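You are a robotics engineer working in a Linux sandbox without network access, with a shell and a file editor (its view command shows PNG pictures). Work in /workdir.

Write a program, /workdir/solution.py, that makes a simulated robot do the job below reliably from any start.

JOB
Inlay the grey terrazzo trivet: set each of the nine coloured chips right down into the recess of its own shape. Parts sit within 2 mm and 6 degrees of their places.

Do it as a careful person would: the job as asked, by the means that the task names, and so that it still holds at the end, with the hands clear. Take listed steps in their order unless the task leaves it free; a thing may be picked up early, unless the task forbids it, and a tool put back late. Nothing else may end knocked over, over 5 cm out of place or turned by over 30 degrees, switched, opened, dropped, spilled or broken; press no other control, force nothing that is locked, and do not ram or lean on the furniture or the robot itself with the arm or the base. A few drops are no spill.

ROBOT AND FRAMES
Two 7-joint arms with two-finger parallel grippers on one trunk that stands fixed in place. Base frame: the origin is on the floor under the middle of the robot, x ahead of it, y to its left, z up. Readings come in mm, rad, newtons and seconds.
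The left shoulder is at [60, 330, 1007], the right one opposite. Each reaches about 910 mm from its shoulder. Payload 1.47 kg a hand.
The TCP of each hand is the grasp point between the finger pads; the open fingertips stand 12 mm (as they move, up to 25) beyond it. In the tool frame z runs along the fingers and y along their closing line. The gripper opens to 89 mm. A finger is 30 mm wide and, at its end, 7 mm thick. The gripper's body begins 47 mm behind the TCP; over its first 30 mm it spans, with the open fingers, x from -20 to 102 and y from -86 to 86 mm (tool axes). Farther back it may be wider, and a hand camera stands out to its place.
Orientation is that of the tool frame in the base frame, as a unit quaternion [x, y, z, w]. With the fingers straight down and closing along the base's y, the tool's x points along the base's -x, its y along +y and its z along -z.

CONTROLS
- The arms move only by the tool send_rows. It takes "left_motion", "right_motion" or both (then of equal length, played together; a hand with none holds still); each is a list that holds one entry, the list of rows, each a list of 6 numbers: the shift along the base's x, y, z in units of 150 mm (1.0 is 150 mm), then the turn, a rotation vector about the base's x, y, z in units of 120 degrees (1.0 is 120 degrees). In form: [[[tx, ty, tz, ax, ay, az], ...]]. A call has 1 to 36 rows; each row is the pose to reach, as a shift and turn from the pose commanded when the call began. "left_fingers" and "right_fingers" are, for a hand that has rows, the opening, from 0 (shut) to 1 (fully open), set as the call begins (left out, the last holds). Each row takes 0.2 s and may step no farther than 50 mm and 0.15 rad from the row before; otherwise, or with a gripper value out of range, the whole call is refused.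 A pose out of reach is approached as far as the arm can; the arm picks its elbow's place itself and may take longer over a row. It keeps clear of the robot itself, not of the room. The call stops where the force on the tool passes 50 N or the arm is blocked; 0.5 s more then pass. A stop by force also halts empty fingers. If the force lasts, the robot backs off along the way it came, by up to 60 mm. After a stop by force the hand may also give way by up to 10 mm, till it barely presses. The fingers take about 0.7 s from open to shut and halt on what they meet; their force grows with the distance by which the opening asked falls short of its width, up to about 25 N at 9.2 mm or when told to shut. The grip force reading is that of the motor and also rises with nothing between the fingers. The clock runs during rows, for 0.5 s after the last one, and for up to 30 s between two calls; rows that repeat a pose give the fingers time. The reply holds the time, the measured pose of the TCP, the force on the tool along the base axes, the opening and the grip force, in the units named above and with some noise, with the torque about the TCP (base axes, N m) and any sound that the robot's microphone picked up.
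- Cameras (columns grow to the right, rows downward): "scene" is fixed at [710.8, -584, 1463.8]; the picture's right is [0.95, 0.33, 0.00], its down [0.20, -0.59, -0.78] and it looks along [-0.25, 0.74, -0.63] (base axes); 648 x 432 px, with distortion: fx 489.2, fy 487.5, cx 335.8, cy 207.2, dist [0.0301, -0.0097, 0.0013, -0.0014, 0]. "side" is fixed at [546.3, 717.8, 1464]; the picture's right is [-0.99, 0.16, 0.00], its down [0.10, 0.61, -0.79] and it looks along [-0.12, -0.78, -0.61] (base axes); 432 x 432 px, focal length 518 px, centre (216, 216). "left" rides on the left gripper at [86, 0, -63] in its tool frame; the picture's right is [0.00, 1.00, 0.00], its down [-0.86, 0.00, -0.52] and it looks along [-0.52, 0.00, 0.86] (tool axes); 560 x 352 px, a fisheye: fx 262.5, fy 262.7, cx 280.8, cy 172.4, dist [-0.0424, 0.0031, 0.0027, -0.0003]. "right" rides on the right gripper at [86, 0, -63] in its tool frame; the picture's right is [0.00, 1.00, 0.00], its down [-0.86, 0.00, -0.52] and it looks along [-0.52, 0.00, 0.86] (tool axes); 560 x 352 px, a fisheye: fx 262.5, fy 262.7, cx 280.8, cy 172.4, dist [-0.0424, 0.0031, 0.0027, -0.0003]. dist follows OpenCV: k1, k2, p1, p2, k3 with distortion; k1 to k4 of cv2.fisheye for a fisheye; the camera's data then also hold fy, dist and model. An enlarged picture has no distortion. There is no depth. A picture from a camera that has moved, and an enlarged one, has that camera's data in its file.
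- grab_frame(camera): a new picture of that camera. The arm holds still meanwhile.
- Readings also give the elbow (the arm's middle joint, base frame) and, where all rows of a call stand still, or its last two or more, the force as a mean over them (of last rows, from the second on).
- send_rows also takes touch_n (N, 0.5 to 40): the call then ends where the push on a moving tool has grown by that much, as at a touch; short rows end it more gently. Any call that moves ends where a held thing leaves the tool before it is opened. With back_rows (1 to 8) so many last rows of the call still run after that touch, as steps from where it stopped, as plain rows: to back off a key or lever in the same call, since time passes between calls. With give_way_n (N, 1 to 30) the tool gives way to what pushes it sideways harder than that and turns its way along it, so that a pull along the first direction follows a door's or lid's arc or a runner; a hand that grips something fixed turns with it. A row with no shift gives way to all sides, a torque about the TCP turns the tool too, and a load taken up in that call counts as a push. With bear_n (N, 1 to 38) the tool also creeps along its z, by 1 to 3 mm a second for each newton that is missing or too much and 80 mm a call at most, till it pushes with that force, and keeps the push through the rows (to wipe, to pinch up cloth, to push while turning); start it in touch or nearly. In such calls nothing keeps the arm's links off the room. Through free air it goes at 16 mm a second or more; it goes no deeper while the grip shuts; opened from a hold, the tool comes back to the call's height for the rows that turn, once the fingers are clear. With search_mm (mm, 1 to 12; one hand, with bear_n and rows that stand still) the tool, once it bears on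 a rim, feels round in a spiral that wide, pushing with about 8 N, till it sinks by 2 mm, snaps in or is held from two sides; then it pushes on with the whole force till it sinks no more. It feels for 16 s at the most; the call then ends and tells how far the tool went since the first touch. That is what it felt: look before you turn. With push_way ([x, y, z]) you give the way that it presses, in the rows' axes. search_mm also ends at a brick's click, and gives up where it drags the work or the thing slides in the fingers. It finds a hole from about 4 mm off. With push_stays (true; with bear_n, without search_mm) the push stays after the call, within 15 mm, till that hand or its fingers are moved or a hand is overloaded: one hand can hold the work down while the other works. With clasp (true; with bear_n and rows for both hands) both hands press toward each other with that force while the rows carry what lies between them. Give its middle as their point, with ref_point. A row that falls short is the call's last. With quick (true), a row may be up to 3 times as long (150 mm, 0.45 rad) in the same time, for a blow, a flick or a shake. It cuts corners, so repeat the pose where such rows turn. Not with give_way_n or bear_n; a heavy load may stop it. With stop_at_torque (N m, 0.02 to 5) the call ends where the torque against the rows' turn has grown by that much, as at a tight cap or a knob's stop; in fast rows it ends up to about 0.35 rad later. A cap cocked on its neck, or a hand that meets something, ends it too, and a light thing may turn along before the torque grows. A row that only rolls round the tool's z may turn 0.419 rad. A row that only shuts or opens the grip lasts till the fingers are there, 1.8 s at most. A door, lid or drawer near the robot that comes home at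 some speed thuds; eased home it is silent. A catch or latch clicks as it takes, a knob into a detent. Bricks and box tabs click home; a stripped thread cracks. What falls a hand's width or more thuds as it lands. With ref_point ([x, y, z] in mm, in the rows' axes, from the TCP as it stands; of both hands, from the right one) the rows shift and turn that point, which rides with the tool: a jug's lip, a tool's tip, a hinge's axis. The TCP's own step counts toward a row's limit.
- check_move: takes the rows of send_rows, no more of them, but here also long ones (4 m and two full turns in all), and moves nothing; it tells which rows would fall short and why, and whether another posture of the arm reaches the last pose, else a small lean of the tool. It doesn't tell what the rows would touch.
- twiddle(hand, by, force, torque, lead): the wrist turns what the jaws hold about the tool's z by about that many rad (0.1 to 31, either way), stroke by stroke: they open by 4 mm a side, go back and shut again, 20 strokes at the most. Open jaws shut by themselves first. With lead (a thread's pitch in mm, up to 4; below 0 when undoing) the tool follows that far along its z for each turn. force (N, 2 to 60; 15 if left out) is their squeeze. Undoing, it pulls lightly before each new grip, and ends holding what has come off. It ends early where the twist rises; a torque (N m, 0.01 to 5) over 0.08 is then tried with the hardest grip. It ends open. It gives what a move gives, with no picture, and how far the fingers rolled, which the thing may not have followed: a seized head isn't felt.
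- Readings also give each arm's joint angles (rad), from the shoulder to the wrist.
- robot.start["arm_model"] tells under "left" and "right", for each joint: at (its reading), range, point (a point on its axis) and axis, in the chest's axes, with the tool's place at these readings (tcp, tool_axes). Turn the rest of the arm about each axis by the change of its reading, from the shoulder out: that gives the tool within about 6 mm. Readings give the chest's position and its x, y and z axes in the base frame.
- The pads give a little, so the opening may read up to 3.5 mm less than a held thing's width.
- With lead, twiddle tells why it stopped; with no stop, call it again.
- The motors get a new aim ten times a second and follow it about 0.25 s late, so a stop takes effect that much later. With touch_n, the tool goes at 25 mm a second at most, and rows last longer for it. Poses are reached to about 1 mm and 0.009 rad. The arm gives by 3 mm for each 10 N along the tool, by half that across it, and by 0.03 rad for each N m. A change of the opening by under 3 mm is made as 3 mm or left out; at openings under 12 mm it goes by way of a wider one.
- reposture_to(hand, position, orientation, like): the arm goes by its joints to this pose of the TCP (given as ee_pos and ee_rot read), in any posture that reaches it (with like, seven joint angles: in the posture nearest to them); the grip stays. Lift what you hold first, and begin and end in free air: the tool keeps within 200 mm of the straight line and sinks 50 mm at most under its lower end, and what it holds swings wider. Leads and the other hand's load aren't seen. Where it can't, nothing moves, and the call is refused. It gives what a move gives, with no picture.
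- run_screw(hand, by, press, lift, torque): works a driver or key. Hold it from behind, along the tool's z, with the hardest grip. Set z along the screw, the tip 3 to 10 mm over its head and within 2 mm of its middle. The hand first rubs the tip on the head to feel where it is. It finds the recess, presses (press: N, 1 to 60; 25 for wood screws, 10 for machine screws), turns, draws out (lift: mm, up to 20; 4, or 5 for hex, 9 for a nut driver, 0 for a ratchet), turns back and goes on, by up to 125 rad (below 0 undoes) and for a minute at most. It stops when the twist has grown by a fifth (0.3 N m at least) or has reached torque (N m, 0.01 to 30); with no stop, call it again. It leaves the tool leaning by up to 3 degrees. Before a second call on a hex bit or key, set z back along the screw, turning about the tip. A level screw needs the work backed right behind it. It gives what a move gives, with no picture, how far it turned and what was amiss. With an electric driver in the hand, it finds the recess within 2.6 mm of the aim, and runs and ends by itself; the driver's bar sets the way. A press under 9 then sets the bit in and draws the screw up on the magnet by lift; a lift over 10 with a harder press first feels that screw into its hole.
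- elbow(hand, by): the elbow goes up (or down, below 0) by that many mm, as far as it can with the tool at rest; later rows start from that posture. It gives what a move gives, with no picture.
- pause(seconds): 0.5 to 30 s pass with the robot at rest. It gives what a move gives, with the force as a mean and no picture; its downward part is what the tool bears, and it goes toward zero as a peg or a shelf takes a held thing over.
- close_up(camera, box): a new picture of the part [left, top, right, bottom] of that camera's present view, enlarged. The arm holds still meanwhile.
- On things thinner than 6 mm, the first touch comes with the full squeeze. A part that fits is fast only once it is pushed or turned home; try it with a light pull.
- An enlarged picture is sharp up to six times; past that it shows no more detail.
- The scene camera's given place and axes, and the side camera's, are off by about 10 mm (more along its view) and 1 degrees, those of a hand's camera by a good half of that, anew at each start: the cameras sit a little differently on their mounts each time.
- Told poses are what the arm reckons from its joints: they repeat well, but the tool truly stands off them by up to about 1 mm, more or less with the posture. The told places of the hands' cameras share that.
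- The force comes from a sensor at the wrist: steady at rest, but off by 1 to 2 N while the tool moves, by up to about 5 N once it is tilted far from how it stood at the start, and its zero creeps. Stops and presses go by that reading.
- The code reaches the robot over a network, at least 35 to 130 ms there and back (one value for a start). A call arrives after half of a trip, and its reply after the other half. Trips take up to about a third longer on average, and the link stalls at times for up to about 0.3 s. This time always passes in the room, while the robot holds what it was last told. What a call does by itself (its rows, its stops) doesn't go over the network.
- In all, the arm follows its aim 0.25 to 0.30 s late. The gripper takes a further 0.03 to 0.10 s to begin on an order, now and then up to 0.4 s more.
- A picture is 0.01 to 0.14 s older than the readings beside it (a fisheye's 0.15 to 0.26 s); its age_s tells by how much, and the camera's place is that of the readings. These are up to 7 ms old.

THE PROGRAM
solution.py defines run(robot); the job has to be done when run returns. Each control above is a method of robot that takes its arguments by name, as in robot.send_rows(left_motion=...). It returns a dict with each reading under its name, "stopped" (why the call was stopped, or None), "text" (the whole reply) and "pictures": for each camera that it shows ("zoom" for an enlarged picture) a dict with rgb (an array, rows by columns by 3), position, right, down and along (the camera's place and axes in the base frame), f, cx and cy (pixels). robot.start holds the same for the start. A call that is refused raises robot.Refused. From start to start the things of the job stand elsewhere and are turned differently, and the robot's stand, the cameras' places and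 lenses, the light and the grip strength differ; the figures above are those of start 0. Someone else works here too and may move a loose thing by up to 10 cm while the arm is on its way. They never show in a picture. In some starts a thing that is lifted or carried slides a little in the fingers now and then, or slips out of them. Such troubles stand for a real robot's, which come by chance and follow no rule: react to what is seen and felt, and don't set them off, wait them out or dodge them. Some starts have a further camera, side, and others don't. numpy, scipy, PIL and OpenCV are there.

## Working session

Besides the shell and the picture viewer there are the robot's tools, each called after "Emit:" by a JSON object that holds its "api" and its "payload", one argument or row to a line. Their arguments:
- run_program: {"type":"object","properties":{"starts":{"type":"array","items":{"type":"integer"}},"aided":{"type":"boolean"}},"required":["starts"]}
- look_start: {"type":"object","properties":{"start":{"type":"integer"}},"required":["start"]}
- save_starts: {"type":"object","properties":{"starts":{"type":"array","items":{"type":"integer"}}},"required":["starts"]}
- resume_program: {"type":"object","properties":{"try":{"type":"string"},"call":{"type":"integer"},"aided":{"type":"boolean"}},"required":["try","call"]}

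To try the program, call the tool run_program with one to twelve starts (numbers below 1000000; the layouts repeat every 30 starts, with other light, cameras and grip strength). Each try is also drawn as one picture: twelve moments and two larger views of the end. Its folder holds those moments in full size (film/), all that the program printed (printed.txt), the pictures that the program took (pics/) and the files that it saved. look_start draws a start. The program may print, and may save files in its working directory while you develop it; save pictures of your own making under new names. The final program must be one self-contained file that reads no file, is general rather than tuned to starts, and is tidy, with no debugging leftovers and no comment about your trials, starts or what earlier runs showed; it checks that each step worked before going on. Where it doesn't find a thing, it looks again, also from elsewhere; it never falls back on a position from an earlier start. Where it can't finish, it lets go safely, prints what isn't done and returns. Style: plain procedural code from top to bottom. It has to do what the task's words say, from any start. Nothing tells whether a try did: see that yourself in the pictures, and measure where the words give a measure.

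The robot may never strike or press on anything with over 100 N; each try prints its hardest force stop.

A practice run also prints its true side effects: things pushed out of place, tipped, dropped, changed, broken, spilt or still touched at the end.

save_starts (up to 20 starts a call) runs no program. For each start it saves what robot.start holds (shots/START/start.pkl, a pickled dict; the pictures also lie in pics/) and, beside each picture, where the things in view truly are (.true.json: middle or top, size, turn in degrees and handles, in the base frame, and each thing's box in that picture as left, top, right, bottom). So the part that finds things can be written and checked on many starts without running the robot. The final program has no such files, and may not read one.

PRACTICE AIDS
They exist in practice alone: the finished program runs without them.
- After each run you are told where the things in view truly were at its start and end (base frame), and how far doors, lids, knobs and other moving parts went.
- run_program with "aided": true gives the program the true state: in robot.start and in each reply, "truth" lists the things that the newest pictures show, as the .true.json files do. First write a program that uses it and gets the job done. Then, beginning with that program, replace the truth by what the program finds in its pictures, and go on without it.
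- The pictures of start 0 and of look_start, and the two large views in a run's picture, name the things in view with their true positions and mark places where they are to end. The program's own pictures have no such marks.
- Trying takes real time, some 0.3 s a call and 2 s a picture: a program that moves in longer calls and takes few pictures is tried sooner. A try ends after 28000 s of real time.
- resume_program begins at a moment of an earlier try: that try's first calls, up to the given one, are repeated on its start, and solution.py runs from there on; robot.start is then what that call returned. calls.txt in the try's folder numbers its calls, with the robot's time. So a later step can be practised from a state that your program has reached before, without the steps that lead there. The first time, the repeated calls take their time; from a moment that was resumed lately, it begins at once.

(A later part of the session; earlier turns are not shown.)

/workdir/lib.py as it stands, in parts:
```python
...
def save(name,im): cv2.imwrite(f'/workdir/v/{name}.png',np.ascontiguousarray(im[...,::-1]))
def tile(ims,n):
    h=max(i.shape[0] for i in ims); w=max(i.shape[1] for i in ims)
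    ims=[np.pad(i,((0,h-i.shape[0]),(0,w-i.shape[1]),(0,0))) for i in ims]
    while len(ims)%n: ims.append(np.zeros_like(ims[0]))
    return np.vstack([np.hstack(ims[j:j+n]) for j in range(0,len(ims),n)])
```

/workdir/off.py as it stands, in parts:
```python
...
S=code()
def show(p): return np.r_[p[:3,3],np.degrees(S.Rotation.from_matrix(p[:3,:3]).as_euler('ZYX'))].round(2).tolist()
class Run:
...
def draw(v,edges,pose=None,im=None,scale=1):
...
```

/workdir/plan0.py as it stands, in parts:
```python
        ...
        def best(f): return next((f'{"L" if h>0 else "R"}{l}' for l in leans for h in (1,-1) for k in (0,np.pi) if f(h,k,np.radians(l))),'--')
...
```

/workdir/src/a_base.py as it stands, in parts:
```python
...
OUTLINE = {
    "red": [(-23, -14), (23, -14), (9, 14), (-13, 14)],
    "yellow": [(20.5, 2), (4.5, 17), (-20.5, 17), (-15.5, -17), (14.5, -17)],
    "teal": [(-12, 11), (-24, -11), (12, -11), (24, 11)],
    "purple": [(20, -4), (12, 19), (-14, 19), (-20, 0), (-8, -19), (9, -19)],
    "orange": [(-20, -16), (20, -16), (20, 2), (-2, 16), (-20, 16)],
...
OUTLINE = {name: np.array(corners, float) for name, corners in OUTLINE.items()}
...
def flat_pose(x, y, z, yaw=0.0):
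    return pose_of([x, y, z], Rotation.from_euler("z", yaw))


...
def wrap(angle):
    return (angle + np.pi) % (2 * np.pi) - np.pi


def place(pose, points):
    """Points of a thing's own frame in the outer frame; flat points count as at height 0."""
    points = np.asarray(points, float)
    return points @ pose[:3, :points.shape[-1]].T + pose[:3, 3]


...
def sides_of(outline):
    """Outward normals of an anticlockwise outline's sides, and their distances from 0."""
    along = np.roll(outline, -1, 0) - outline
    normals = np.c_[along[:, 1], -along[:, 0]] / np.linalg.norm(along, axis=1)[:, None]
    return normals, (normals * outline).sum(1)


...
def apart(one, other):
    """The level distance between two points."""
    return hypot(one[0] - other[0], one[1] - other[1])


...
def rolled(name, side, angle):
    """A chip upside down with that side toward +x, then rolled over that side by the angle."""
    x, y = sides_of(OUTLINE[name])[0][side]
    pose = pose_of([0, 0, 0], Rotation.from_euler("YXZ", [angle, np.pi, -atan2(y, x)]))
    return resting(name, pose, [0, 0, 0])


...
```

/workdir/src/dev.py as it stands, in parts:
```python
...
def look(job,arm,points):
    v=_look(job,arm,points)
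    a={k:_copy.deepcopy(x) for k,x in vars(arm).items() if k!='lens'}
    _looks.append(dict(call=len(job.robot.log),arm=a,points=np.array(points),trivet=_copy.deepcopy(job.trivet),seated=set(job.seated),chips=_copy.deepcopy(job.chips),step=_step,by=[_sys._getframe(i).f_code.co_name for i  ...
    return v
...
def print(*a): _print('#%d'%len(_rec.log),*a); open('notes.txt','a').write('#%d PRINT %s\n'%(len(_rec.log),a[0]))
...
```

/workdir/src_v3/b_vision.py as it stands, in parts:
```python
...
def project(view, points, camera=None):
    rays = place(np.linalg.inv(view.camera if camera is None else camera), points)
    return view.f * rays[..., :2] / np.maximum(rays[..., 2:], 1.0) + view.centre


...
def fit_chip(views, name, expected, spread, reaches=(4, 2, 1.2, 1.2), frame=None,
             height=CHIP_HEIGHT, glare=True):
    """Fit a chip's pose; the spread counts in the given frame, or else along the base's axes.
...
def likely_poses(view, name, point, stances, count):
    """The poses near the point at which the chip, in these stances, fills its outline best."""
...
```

View /workdir/v/a.png

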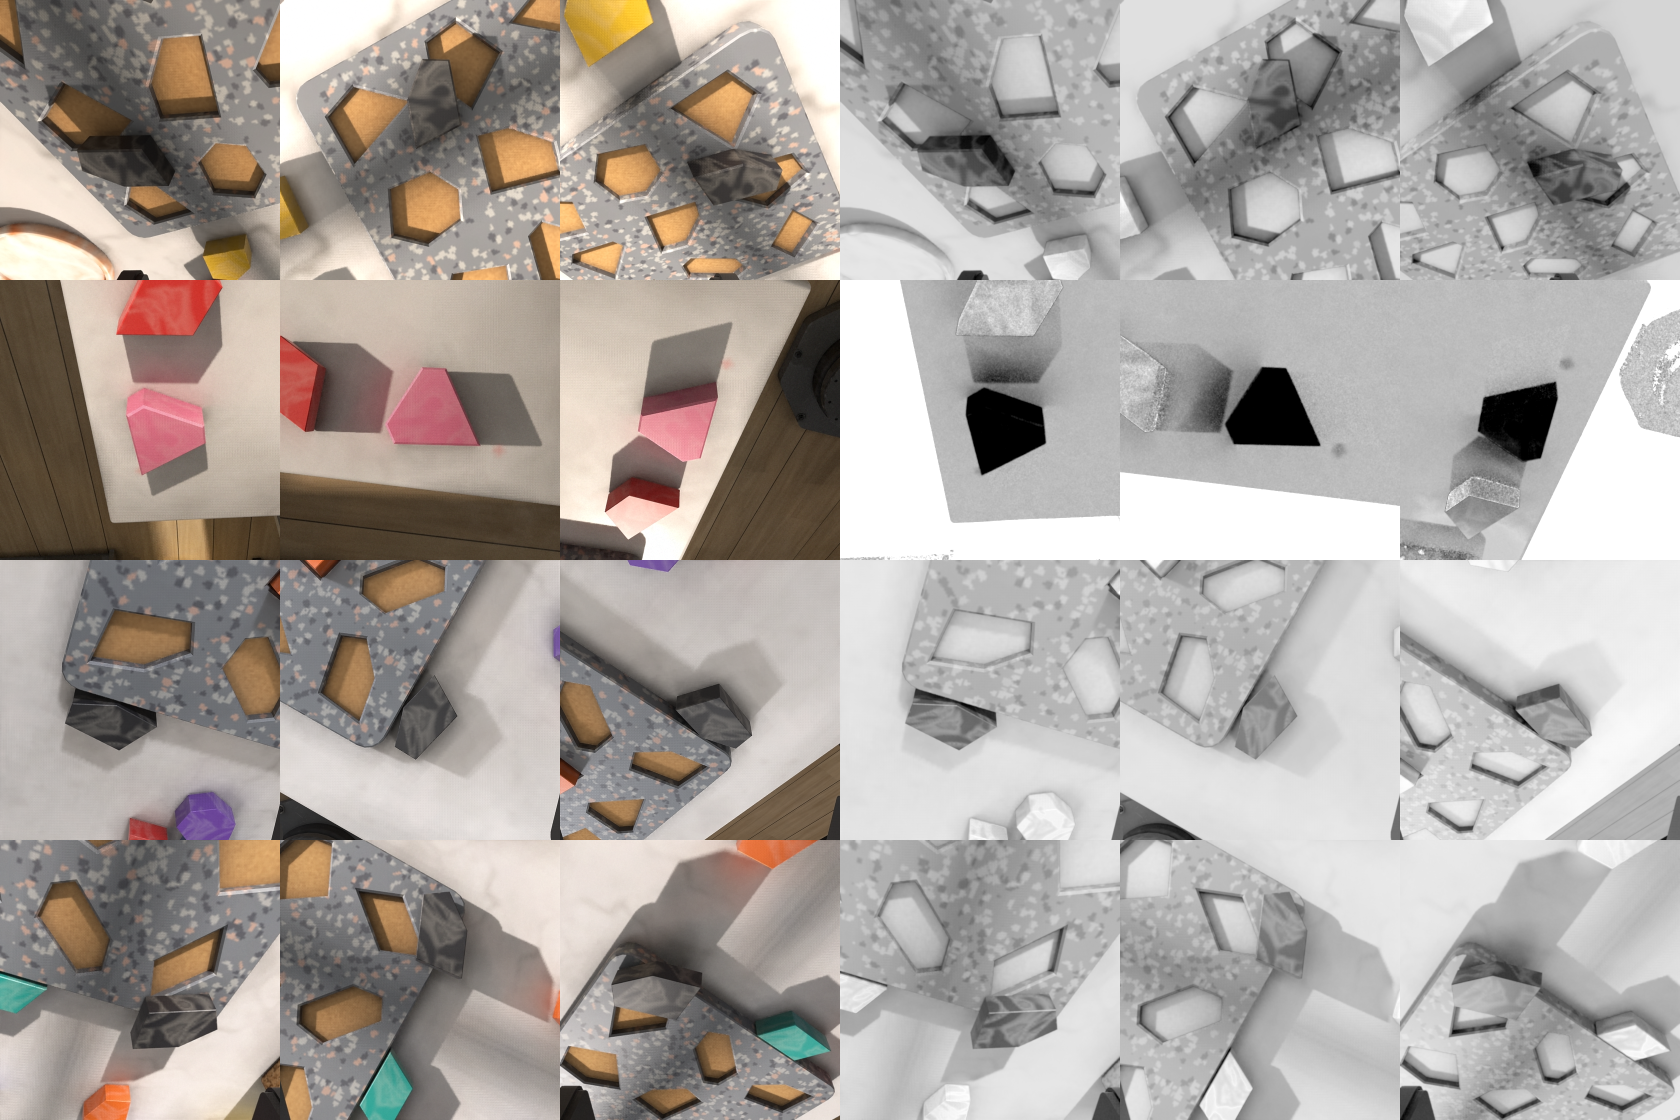

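```bash
cd /workdir && cat > t15.py <<'EOF'
# collect study triples of the black chip
from off import *
import pickle,os,re
out=[]
for d in sorted(glob.glob('runs/01[2-9]_*')+glob.glob('runs/02*')):
    if not os.path.exists(d+'/notes.txt') or 'STUDY black' not in open(d+'/notes.txt').read() and 'STUDY pink' not in open(d+'/notes.txt').read(): continue
    R=Run(d); seen=[]
    for line in open(d+'/notes.txt'):
        m=re.match(r'#(\d+) STUDY (black|pink) (\[.*?\]) (\[.*?\]) (.*)',line)
        if not m: continue
        c=int(m[1]); pt=np.array(eval(m[3])); name=m[2]
        if any(n==name and S.apart(pt,p)<4 for n,p in seen): continue
        seen.append((name,pt))
        Ls=[l for l in R.looks if l['call']<=c][-3:]
        if Ls[-1]['call']!=c: continue
        vs=[]
        for L in Ls:
            r=R.log[L['call']-1][2]; vs.append((L,r,R.start['pictures'][L['arm']['hand']]))
        out.append(dict(run=d[5:],call=c,name=name,point=pt,old=eval(m[4]),rest=m[5],views=vs))
pickle.dump(out,open('studies.pkl','wb')); print(len(out),sum(o['name']=='black' for o in out))
EOF
python3 t15.py; cat >> off.py <<'EOF'
def views_of(o):
    vs=[]
    for L,r,lens in o['views']:
        arm=NS(**L['arm'],lens=lens); job=NS(robot=NS(close_up=lambda **k:r),trivet=L['trivet'],seated=L['seated'],chips=L['chips'])
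        v=S.look(job,arm,L['points']); v.rgb=r['pictures']['zoom']['rgb']; v.job=job; v.arm=arm; vs.append(v)
    return [vs[1],vs[0],vs[2]]
EOF
cat > t12.py <<'EOF'
from off import *
O=[o for o in pickle.load(open('studies.pkl','rb')) if o['name']=='black']
ims=[]
for i,o in enumerate(O):
    v=views_of(o)[0]; im=cv2.resize(v.rgb,(140,140),interpolation=cv2.INTER_AREA); cv2.putText(im,f"{i} {o['rest'].split()[-2]}",(2,14),0,.5,(255,0,255),2); ims.append(im)
save('a',tile(ims,12))
EOF
python3 t12.py
```

```text
142 99
```

View /workdir/v/a.png

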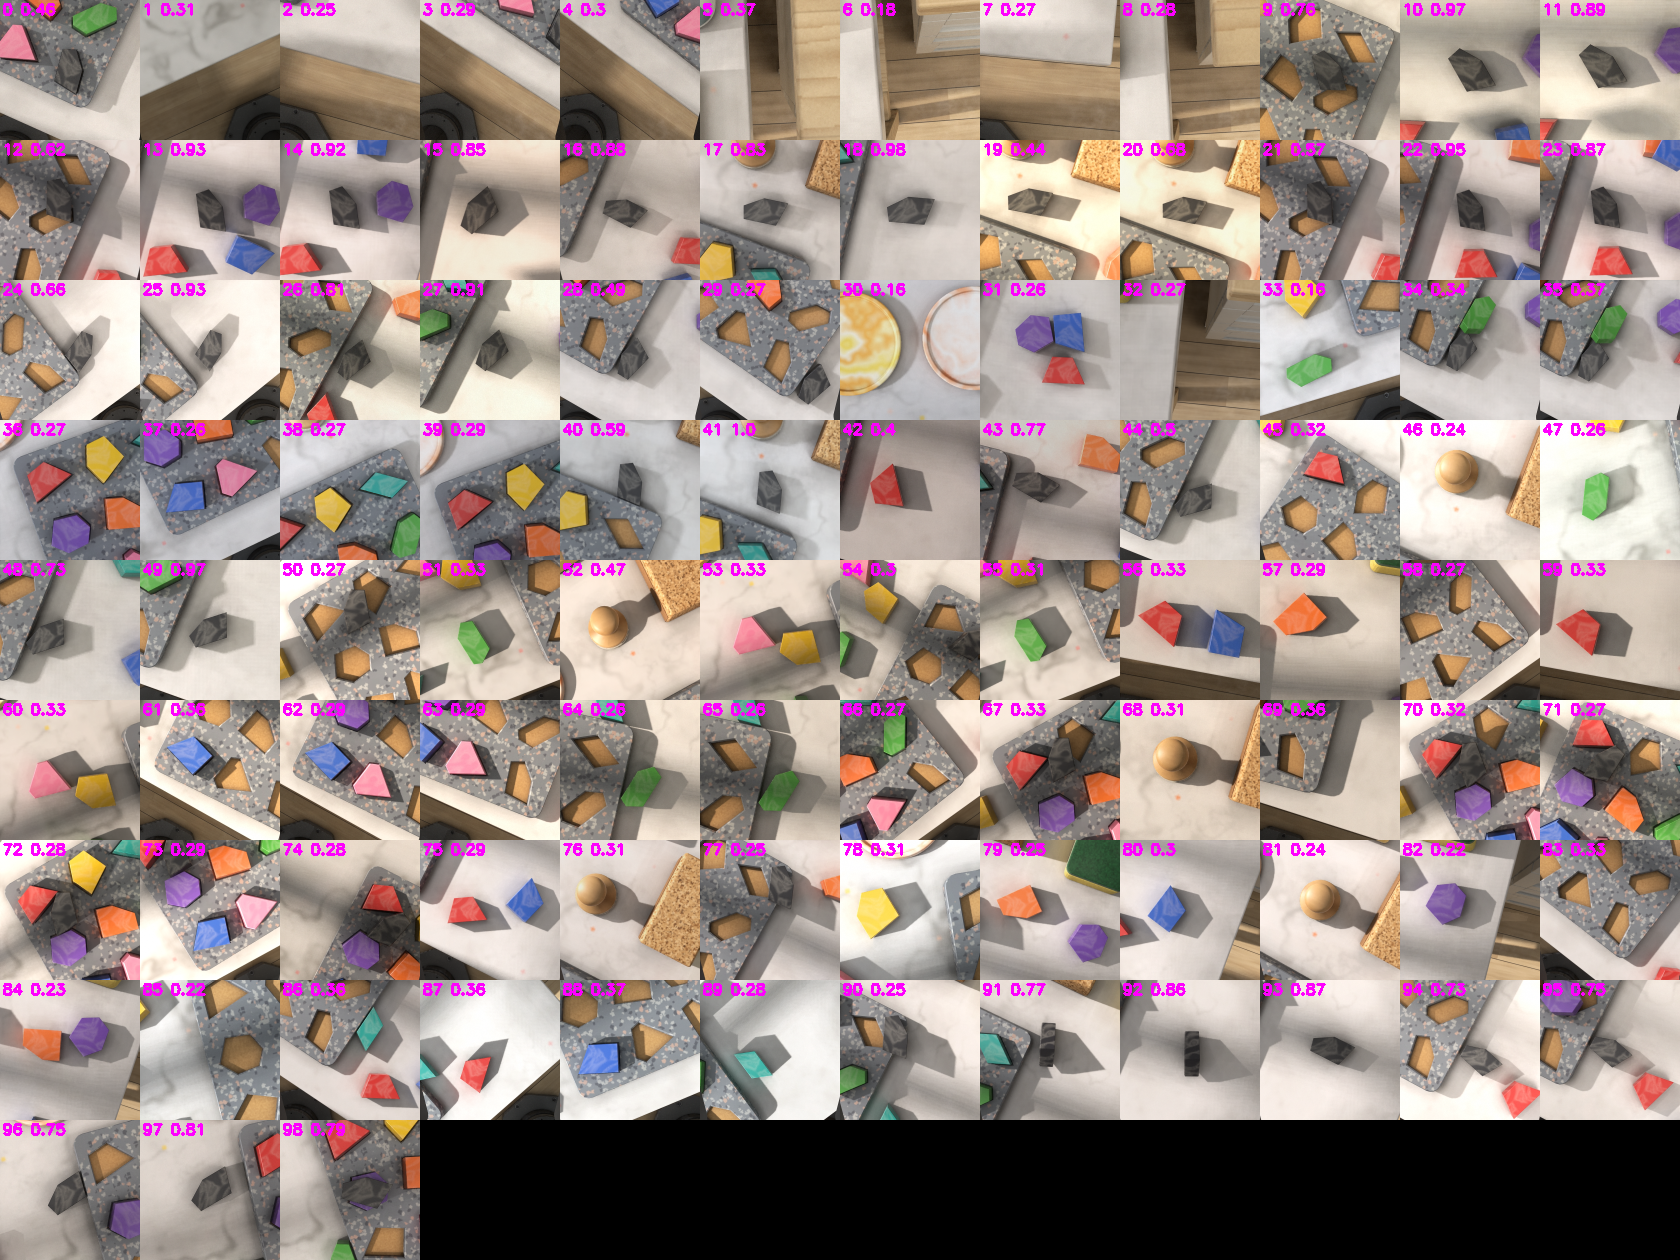

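```bash
cd /workdir && cat > t12.py <<'EOF'
from off import *
O=[o for o in pickle.load(open('studies.pkl','rb')) if o['name']=='black']
rows=[[],[],[],[]]
for i in (9,21,28,50,70,77):
    v=views_of(O[i])[0]; print(v.rgb.shape,v.f/200)
    g=lambda a,lo,hi:np.dstack([np.uint8(np.clip((a-lo)/(hi-lo),0,1)*255)]*3)
    t=cv2.GaussianBlur(v.tint,(0,0),1.5)
    for r,im in zip(rows,(np.uint8(255*(v.rgb/255)**.6),g(t[...,1]-t[...,0],-.35,.25),g(t[...,1]+t[...,0],-.25,.25),g(v.light,3,5.3))): r.append(cv2.resize(im,(280,280),interpolation=cv2.INTER_AREA))
save('a',tile(sum(rows,[]),6))
EOF
python3 t12.py
```

```text
(560, 560, 3) 3.772
(560, 560, 3) 3.888
(560, 560, 3) 3.66
(560, 560, 3) 3.728
(560, 560, 3) 3.7
(560, 560, 3) 3.543
```

View /workdir/v/a.png

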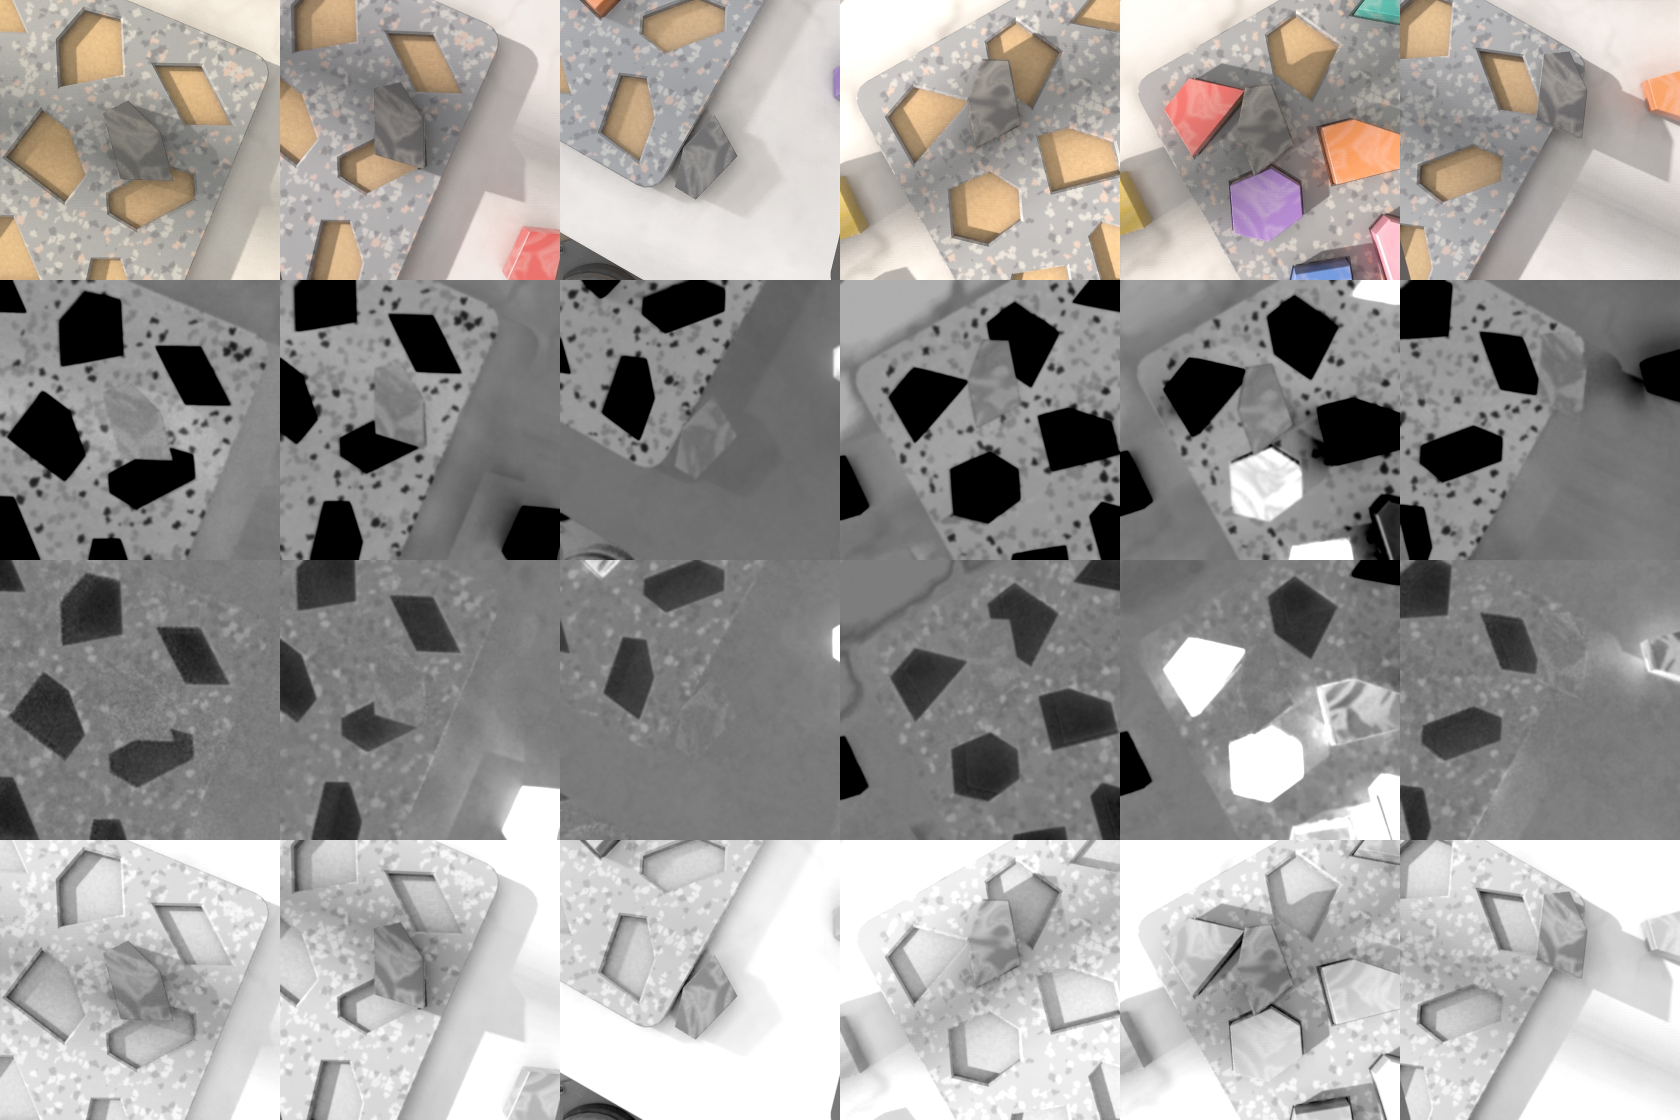

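```bash
cd /workdir && cat > t16.py <<'EOF'
from off import *
import time,sys
O=[o for o in pickle.load(open('studies.pkl','rb')) if o['name']=='black']
# hand-read middles in the top view (pixels of 140) for the hard cases
px={9:(66,69),21:(59,62),28:(73,79),50:(77,52),70:(63,62),77:(81,46),44:(77,77),34:(57,80),40:(68,62),19:(70,62)}
ims=[];T={}
for i,p in px.items():
    o=O[i]; vs=views_of(o); v=vs[0]; best=[]
    top=v.job.trivet[2,3]
    for z in (top+2,top+16):
        ray=v.camera[:3,:3]@np.r_[(np.array(p)*4-v.centre)/v.f,1]; c=v.camera[:3,3]+ray*(z-v.camera[2,3])/ray[2]
        for st in (S.rolled('black',0,np.pi),S.rolled('black',0,0)):
            for yaw in np.radians(np.arange(0,360,10)):
                pose=S.flat_pose(c[0],c[1],z-16,yaw)@st
                f=S.fit_chip(vs,'black',pose,S.LYING,(4,3,2,1.2,1.2),glare=False); best.append((f.agreement,f.pose))
    best.sort(key=lambda b:-b[0]); pose=best[0][1]
    g=[S.fit_chip(vs,'black',pose,S.FREE,(2,1.2,1.2),glare=gl) for gl in (False,True)]
    lp=S.likely_poses(v,'black',o['point'],[S.rolled('black',0,0),S.rolled('black',0,np.pi)],4)
    print(i,o['rest'],'|',[round(b[0],2) for b in best[:4]],show(pose),[round(f.agreement,2) for f in g],(pose[:2,3]-o['point'][:2]).round(),[show(p)[:4:1] for p in lp[:2]],flush=True)
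    T[i]=g[0].pose
    for w,e in zip(vs,g[0].edges):
        c=S.project(w,S.place(pose,S.CENTRE)).astype(int).clip(130,430); w.rgb=np.uint8(255*(w.rgb/255)**.6); ims.append(draw(w,[e])[c[1]-130:c[1]+130,c[0]-130:c[0]+130])
save('a',tile(ims,6)); pickle.dump(T,open('blacktruth.pkl','wb'))
EOF
python3 t16.py
```

```text
9 0 4.94 12.66 0.76 368.0 | [np.float64(0.79), np.float64(0.79), np.float64(0.79), np.float64(0.79)] [637.08, -96.9, 879.91, 36.44, -0.0, -0.0] [np.float64(0.77), np.float64(0.73)] [-2.  2.] [[634.49, -101.44, 849.9, 30.09], [639.49, -112.44, 865.9, 143.91]]
21 0 4.95 12.76 0.57 266.0 | [np.float64(0.62), np.float64(0.62), np.float64(0.61), np.float64(0.61)] [663.72, -27.65, 881.4, 25.34, 0.01, 0.0] [np.float64(0.62), np.float64(0.73)] [ 2. 15.] [[670.1, -46.41, 851.39, 42.09], [669.1, -49.41, 867.39, 179.91]]
28 0 36.98 -0.1 0.49 238.0 | [np.float64(0.48), np.float64(0.48), np.float64(0.47), np.float64(0.47)] [555.33, -44.09, 865.42, 165.67, -0.01, -0.0] [np.float64(0.59), np.float64(0.65)] [-8. -6.] [[554.66, -42.64, 865.35, -0.09], [555.66, -41.64, 865.35, 173.91]]
50 0 40.68 0.19 0.27 126.0 | [np.float64(0.72), np.float64(0.72), np.float64(0.72), np.float64(0.71)] [738.63, -6.4, 864.32, -15.29, -0.01, -179.99] [np.float64(0.74), np.float64(0.78)] [ 17. -14.] [[732.03, -2.25, 850.34, -71.91], [731.03, -5.25, 866.34, -102.09]]
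70 4 42.22 -0.63 0.32 158.0 | [np.float64(0.27), np.float64(0.2), np.float64(0.2), np.float64(0.18)] [726.08, 6.57, 864.35, -2.71, -0.0, -180.0] [np.float64(0.48), np.float64(0.57)] [ 8. -3.] [[721.03, 20.75, 850.34, -173.91], [719.03, 15.75, 866.34, -0.09]]
77 0 0.38 14.4 0.25 116.0 | [np.float64(0.7), np.float64(0.7), np.float64(0.7), np.float64(0.7)] [677.94, 9.18, 879.7, 22.75, 0.01, -0.02] [np.float64(0.76), np.float64(0.77)] [29.  2.] [[663.1, -0.9, 865.62, -144.09], [663.1, 0.1, 865.62, 35.91]]
44 5 34.97 -7.37 0.5 244.0 | [np.float64(0.68), np.float64(0.68), np.float64(0.68), np.float64(0.68)] [604.8, -112.08, 864.92, 127.34, 0.01, -0.0] [np.float64(0.69), np.float64(0.87)] [-8. -9.] [[603.2, -110.2, 864.9, -84.09], [606.2, -105.2, 848.9, 174.09]]
34 0 35.95 -2.01 0.34 166.0 | [np.float64(0.28), np.float64(0.28), np.float64(0.28), np.float64(0.27)] [548.32, -41.76, 865.37, 166.31, 0.0, -0.0] [np.float64(0.28), np.float64(0.33)] [-13.  13.] [[555.66, -42.64, 865.35, -0.09], [554.66, -40.64, 865.35, 173.91]]
40 0 3.8 -0.01 0.59 272.0 | [np.float64(0.57), np.float64(0.5), np.float64(0.49), np.float64(0.49)] [706.53, -87.84, 866.24, 15.31, -0.0, 0.02] [np.float64(0.61), np.float64(0.72)] [7. 4.] [[705.18, -89.37, 866.27, 17.91], [706.18, -88.37, 850.27, 48.09]]
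19 1 5.79 0.27 0.44 198.0 | [np.float64(0.37), np.float64(0.36), np.float64(0.36), np.float64(0.36)] [787.62, -102.88, 850.02, -83.12, 0.0, 179.99] [np.float64(0.44), np.float64(0.43)] [4. 6.] [[788.19, -99.81, 850.02, -77.91], [787.19, -94.81, 866.02, -84.09]]
```

View /workdir/v/a.png

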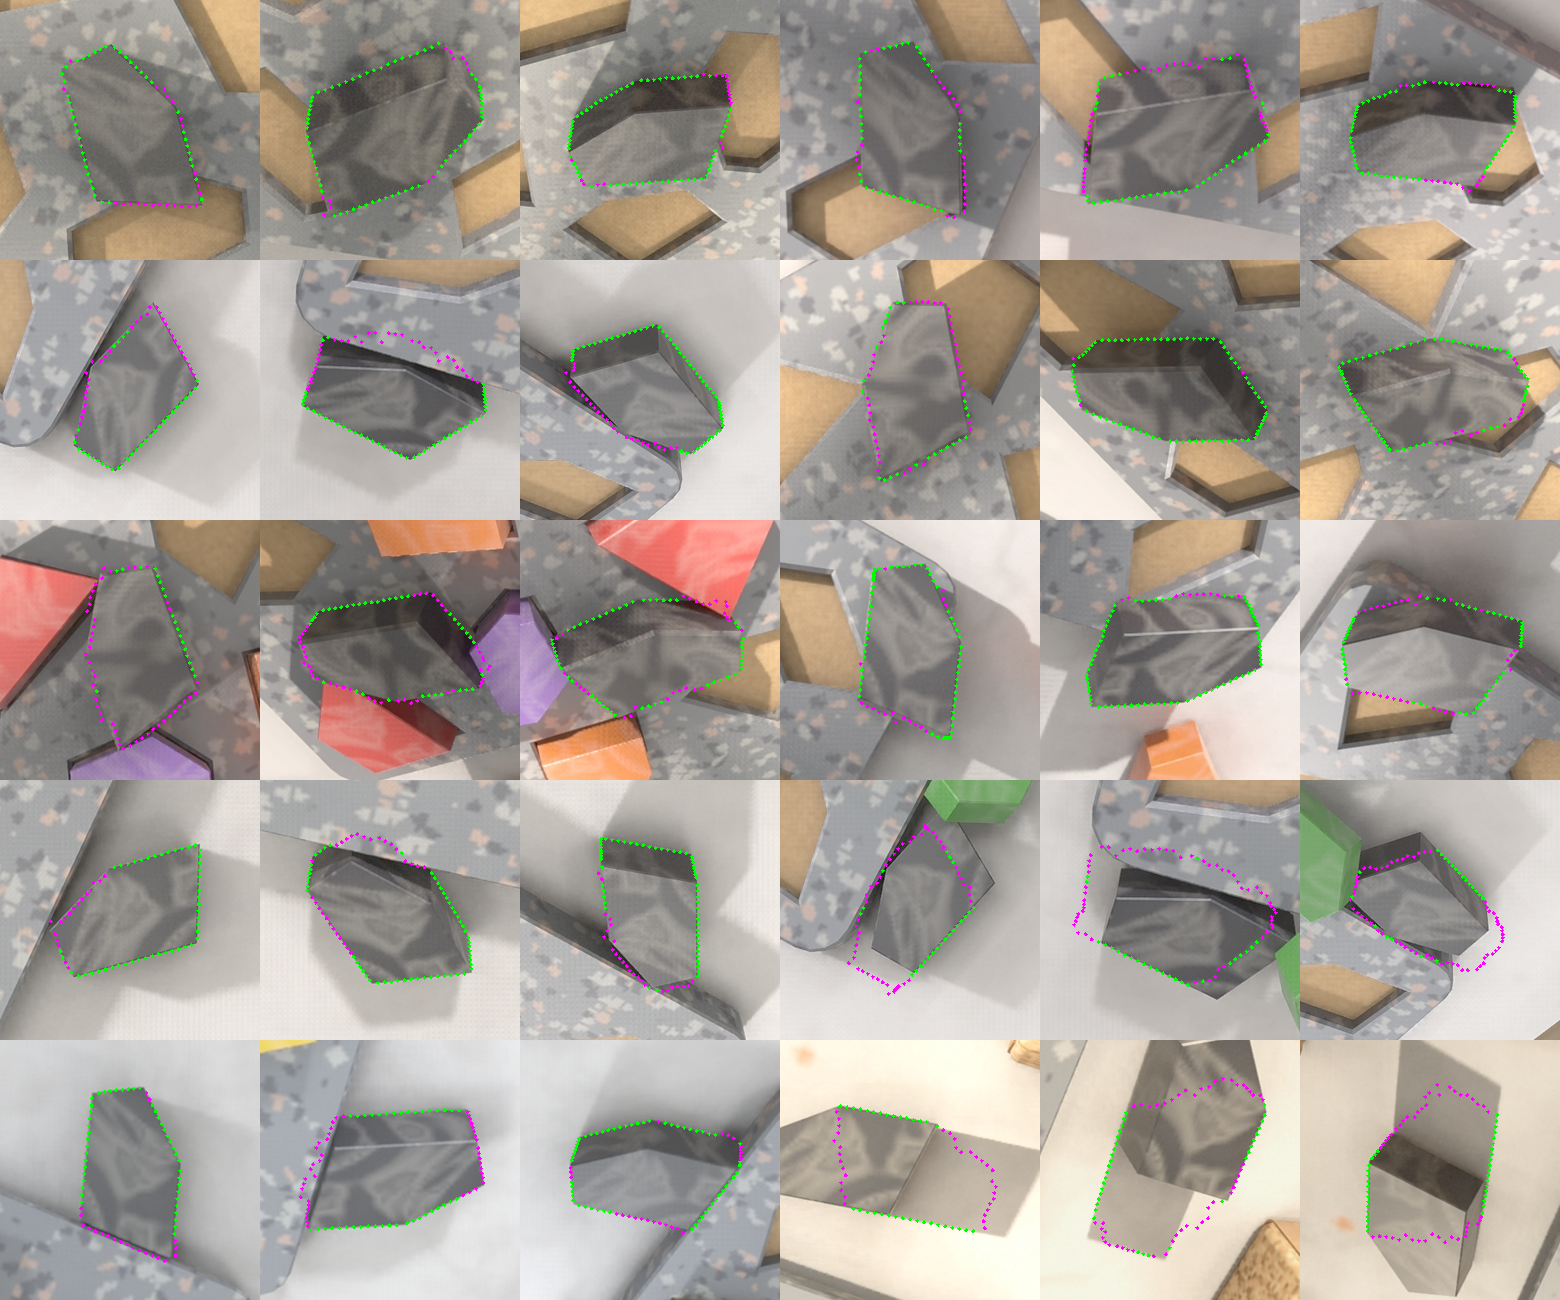

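```bash
cd /workdir && mkdir -p st && cat > t15.py <<'EOF'
from off import *
import pickle,os,re,sys
n=0
for d in sorted(sum((glob.glob(g) for g in sys.argv[1:]),[])):
    if not os.path.exists(d+'/notes.txt') or 'STUDY' not in open(d+'/notes.txt').read(): continue
    R=Run(d); seen=[]
    for line in open(d+'/notes.txt'):
        m=re.match(r'#(\d+) STUDY (\w+) (\[.*?\]) (\[.*?\]) (.*)',line)
        if not m: continue
        c=int(m[1]); pt=np.array(eval(m[3])); name=m[2]; old=eval(m[4])
        if any(n==name and (S.apart(pt,p)<4 or name!='black' and S.apart(pt,p)<15 and abs(np.array(q)-old)[:4].max()<2) for n,p,q in seen): continue
        seen.append((name,pt,old))
        Ls=[l for l in R.looks if l['call']<=c][-3:]
        if Ls[-1]['call']!=c: continue
        vs=[(L,R.log[L['call']-1][2],R.start['pictures'][L['arm']['hand']]) for L in Ls]
        pickle.dump(dict(run=d[5:],call=c,name=name,point=pt,old=old,rest=m[5],views=vs),open(f'st/{name}_{d[5:]}_{c:04d}.pkl','wb'))
EOF
python3 t15.py 'runs/01[2-9]_*' 'runs/02*'; ls st | cut -d_ -f1 | uniq -c; python3 - <<'EOF'
import sys; sys.path.insert(0,'/workdir')
from off import *
from scipy.optimize import minimize
# how near is each outline to its own mirror image or to a turn of itself?
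for n,o in S.OUTLINE.items():
    N,D=S.sides_of(o); out=[]
    for flip in (-1,1):
        best=[]
        for a in np.radians(np.arange(0,360,10)):
            f=lambda p:(S.place(S.flat_pose(p[0],p[1],0,p[2]),o*[1,flip])[:,:2]@N.T-D).max()
            r=minimize(f,[0.1,0.1,a+.01],method='Nelder-Mead')
            if flip==-1 or abs(S.wrap(r.x[2]))>.3: best.append((round(r.fun,2),np.round([*r.x[:2],np.degrees(r.x[2])],1).tolist()))
        out.append(min(best))
    print(n,out)
EOF
```

```text
     99 black
     26 blue
     43 green
     35 orange
     40 pink
     21 purple
     46 red
     69 teal
     24 yellow
red [(np.float64(1.39), [-2.4, 0.7, 183.0]), (np.float64(6.65), [0.4, -4.0, 211.3])]
yellow [(np.float64(3.5), [0.1, 0.0, 90.0]), (np.float64(4.43), [-0.5, -2.2, 84.4])]
teal [(np.float64(4.8), [-0.1, -0.0, 241.4]), (np.float64(0.02), [0.0, 0.0, 180.0])]
purple [(np.float64(1.82), [-0.8, 1.7, 179.6]), (np.float64(2.2), [1.2, -0.1, 54.1])]
orange [(np.float64(3.9), [0.0, -5.2, -17.3]), (np.float64(6.39), [1.3, -3.8, 242.3])]
green [(np.float64(3.2), [0.6, -0.4, -14.4]), (np.float64(1.55), [-1.3, 0.0, 175.6])]
blue [(np.float64(5.09), [2.2, -5.4, 248.2]), (np.float64(4.49), [-7.5, 1.0, 190.4])]
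pink [(np.float64(3.44), [-4.1, 6.9, 54.5]), (np.float64(3.96), [-2.0, 1.4, 242.9])]
black [(np.float64(3.56), [0.1, -2.7, 214.7]), (np.float64(3.91), [0.7, 2.6, 183.0])]
```

```bash
cd /workdir && python3 - <<'EOF'
from off import *
from scipy.optimize import linprog
for n,o in S.OUTLINE.items():
    N,D=S.sides_of(o); out=[]
    for flip in (-1,1):
        best=[]
        for a in np.arange(0 if flip<0 else 20,340 if flip>0 else 360,.5):
            h=(S.place(S.flat_pose(0,0,0,np.radians(a)),o*[1,flip])[:,:2]@N.T).max(0)
            r=linprog([0,0,1],np.c_[N,-np.ones(len(N))],D-h,bounds=[(None,None)]*3)
            best.append((round(float(r.fun),2),float(a),r.x[:2].round(1).tolist()))
        out.append(min(best))
    print(n,out)
EOF
```

```text
red [(1.09, 183.5, [-2.4, 0.3]), (5.23, 20.0, [-2.8, 1.8])]
yellow [(2.55, 98.0, [-3.1, -1.0]), (4.18, 81.5, [0.7, -3.3])]
teal [(4.83, 61.0, [-10.8, -0.0]), (0.0, 180.0, [-0.0, -0.0])]
purple [(1.77, 181.5, [-0.2, 1.4]), (2.2, 52.5, [1.2, -0.8])]
orange [(3.89, 342.5, [-0.0, -5.2]), (4.96, 180.0, [-5.0, -5.0])]
green [(3.12, 345.5, [0.6, -0.5]), (1.57, 175.5, [-1.2, 0.0])]
blue [(3.58, 169.5, [-6.7, -0.0]), (4.33, 192.5, [-8.1, 0.1])]
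pink [(0.4, 295.5, [3.4, 5.6]), (3.17, 123.0, [1.9, 7.1])]
black [(3.43, 211.5, [0.4, -3.4]), (3.88, 183.0, [0.7, 2.7])]
```

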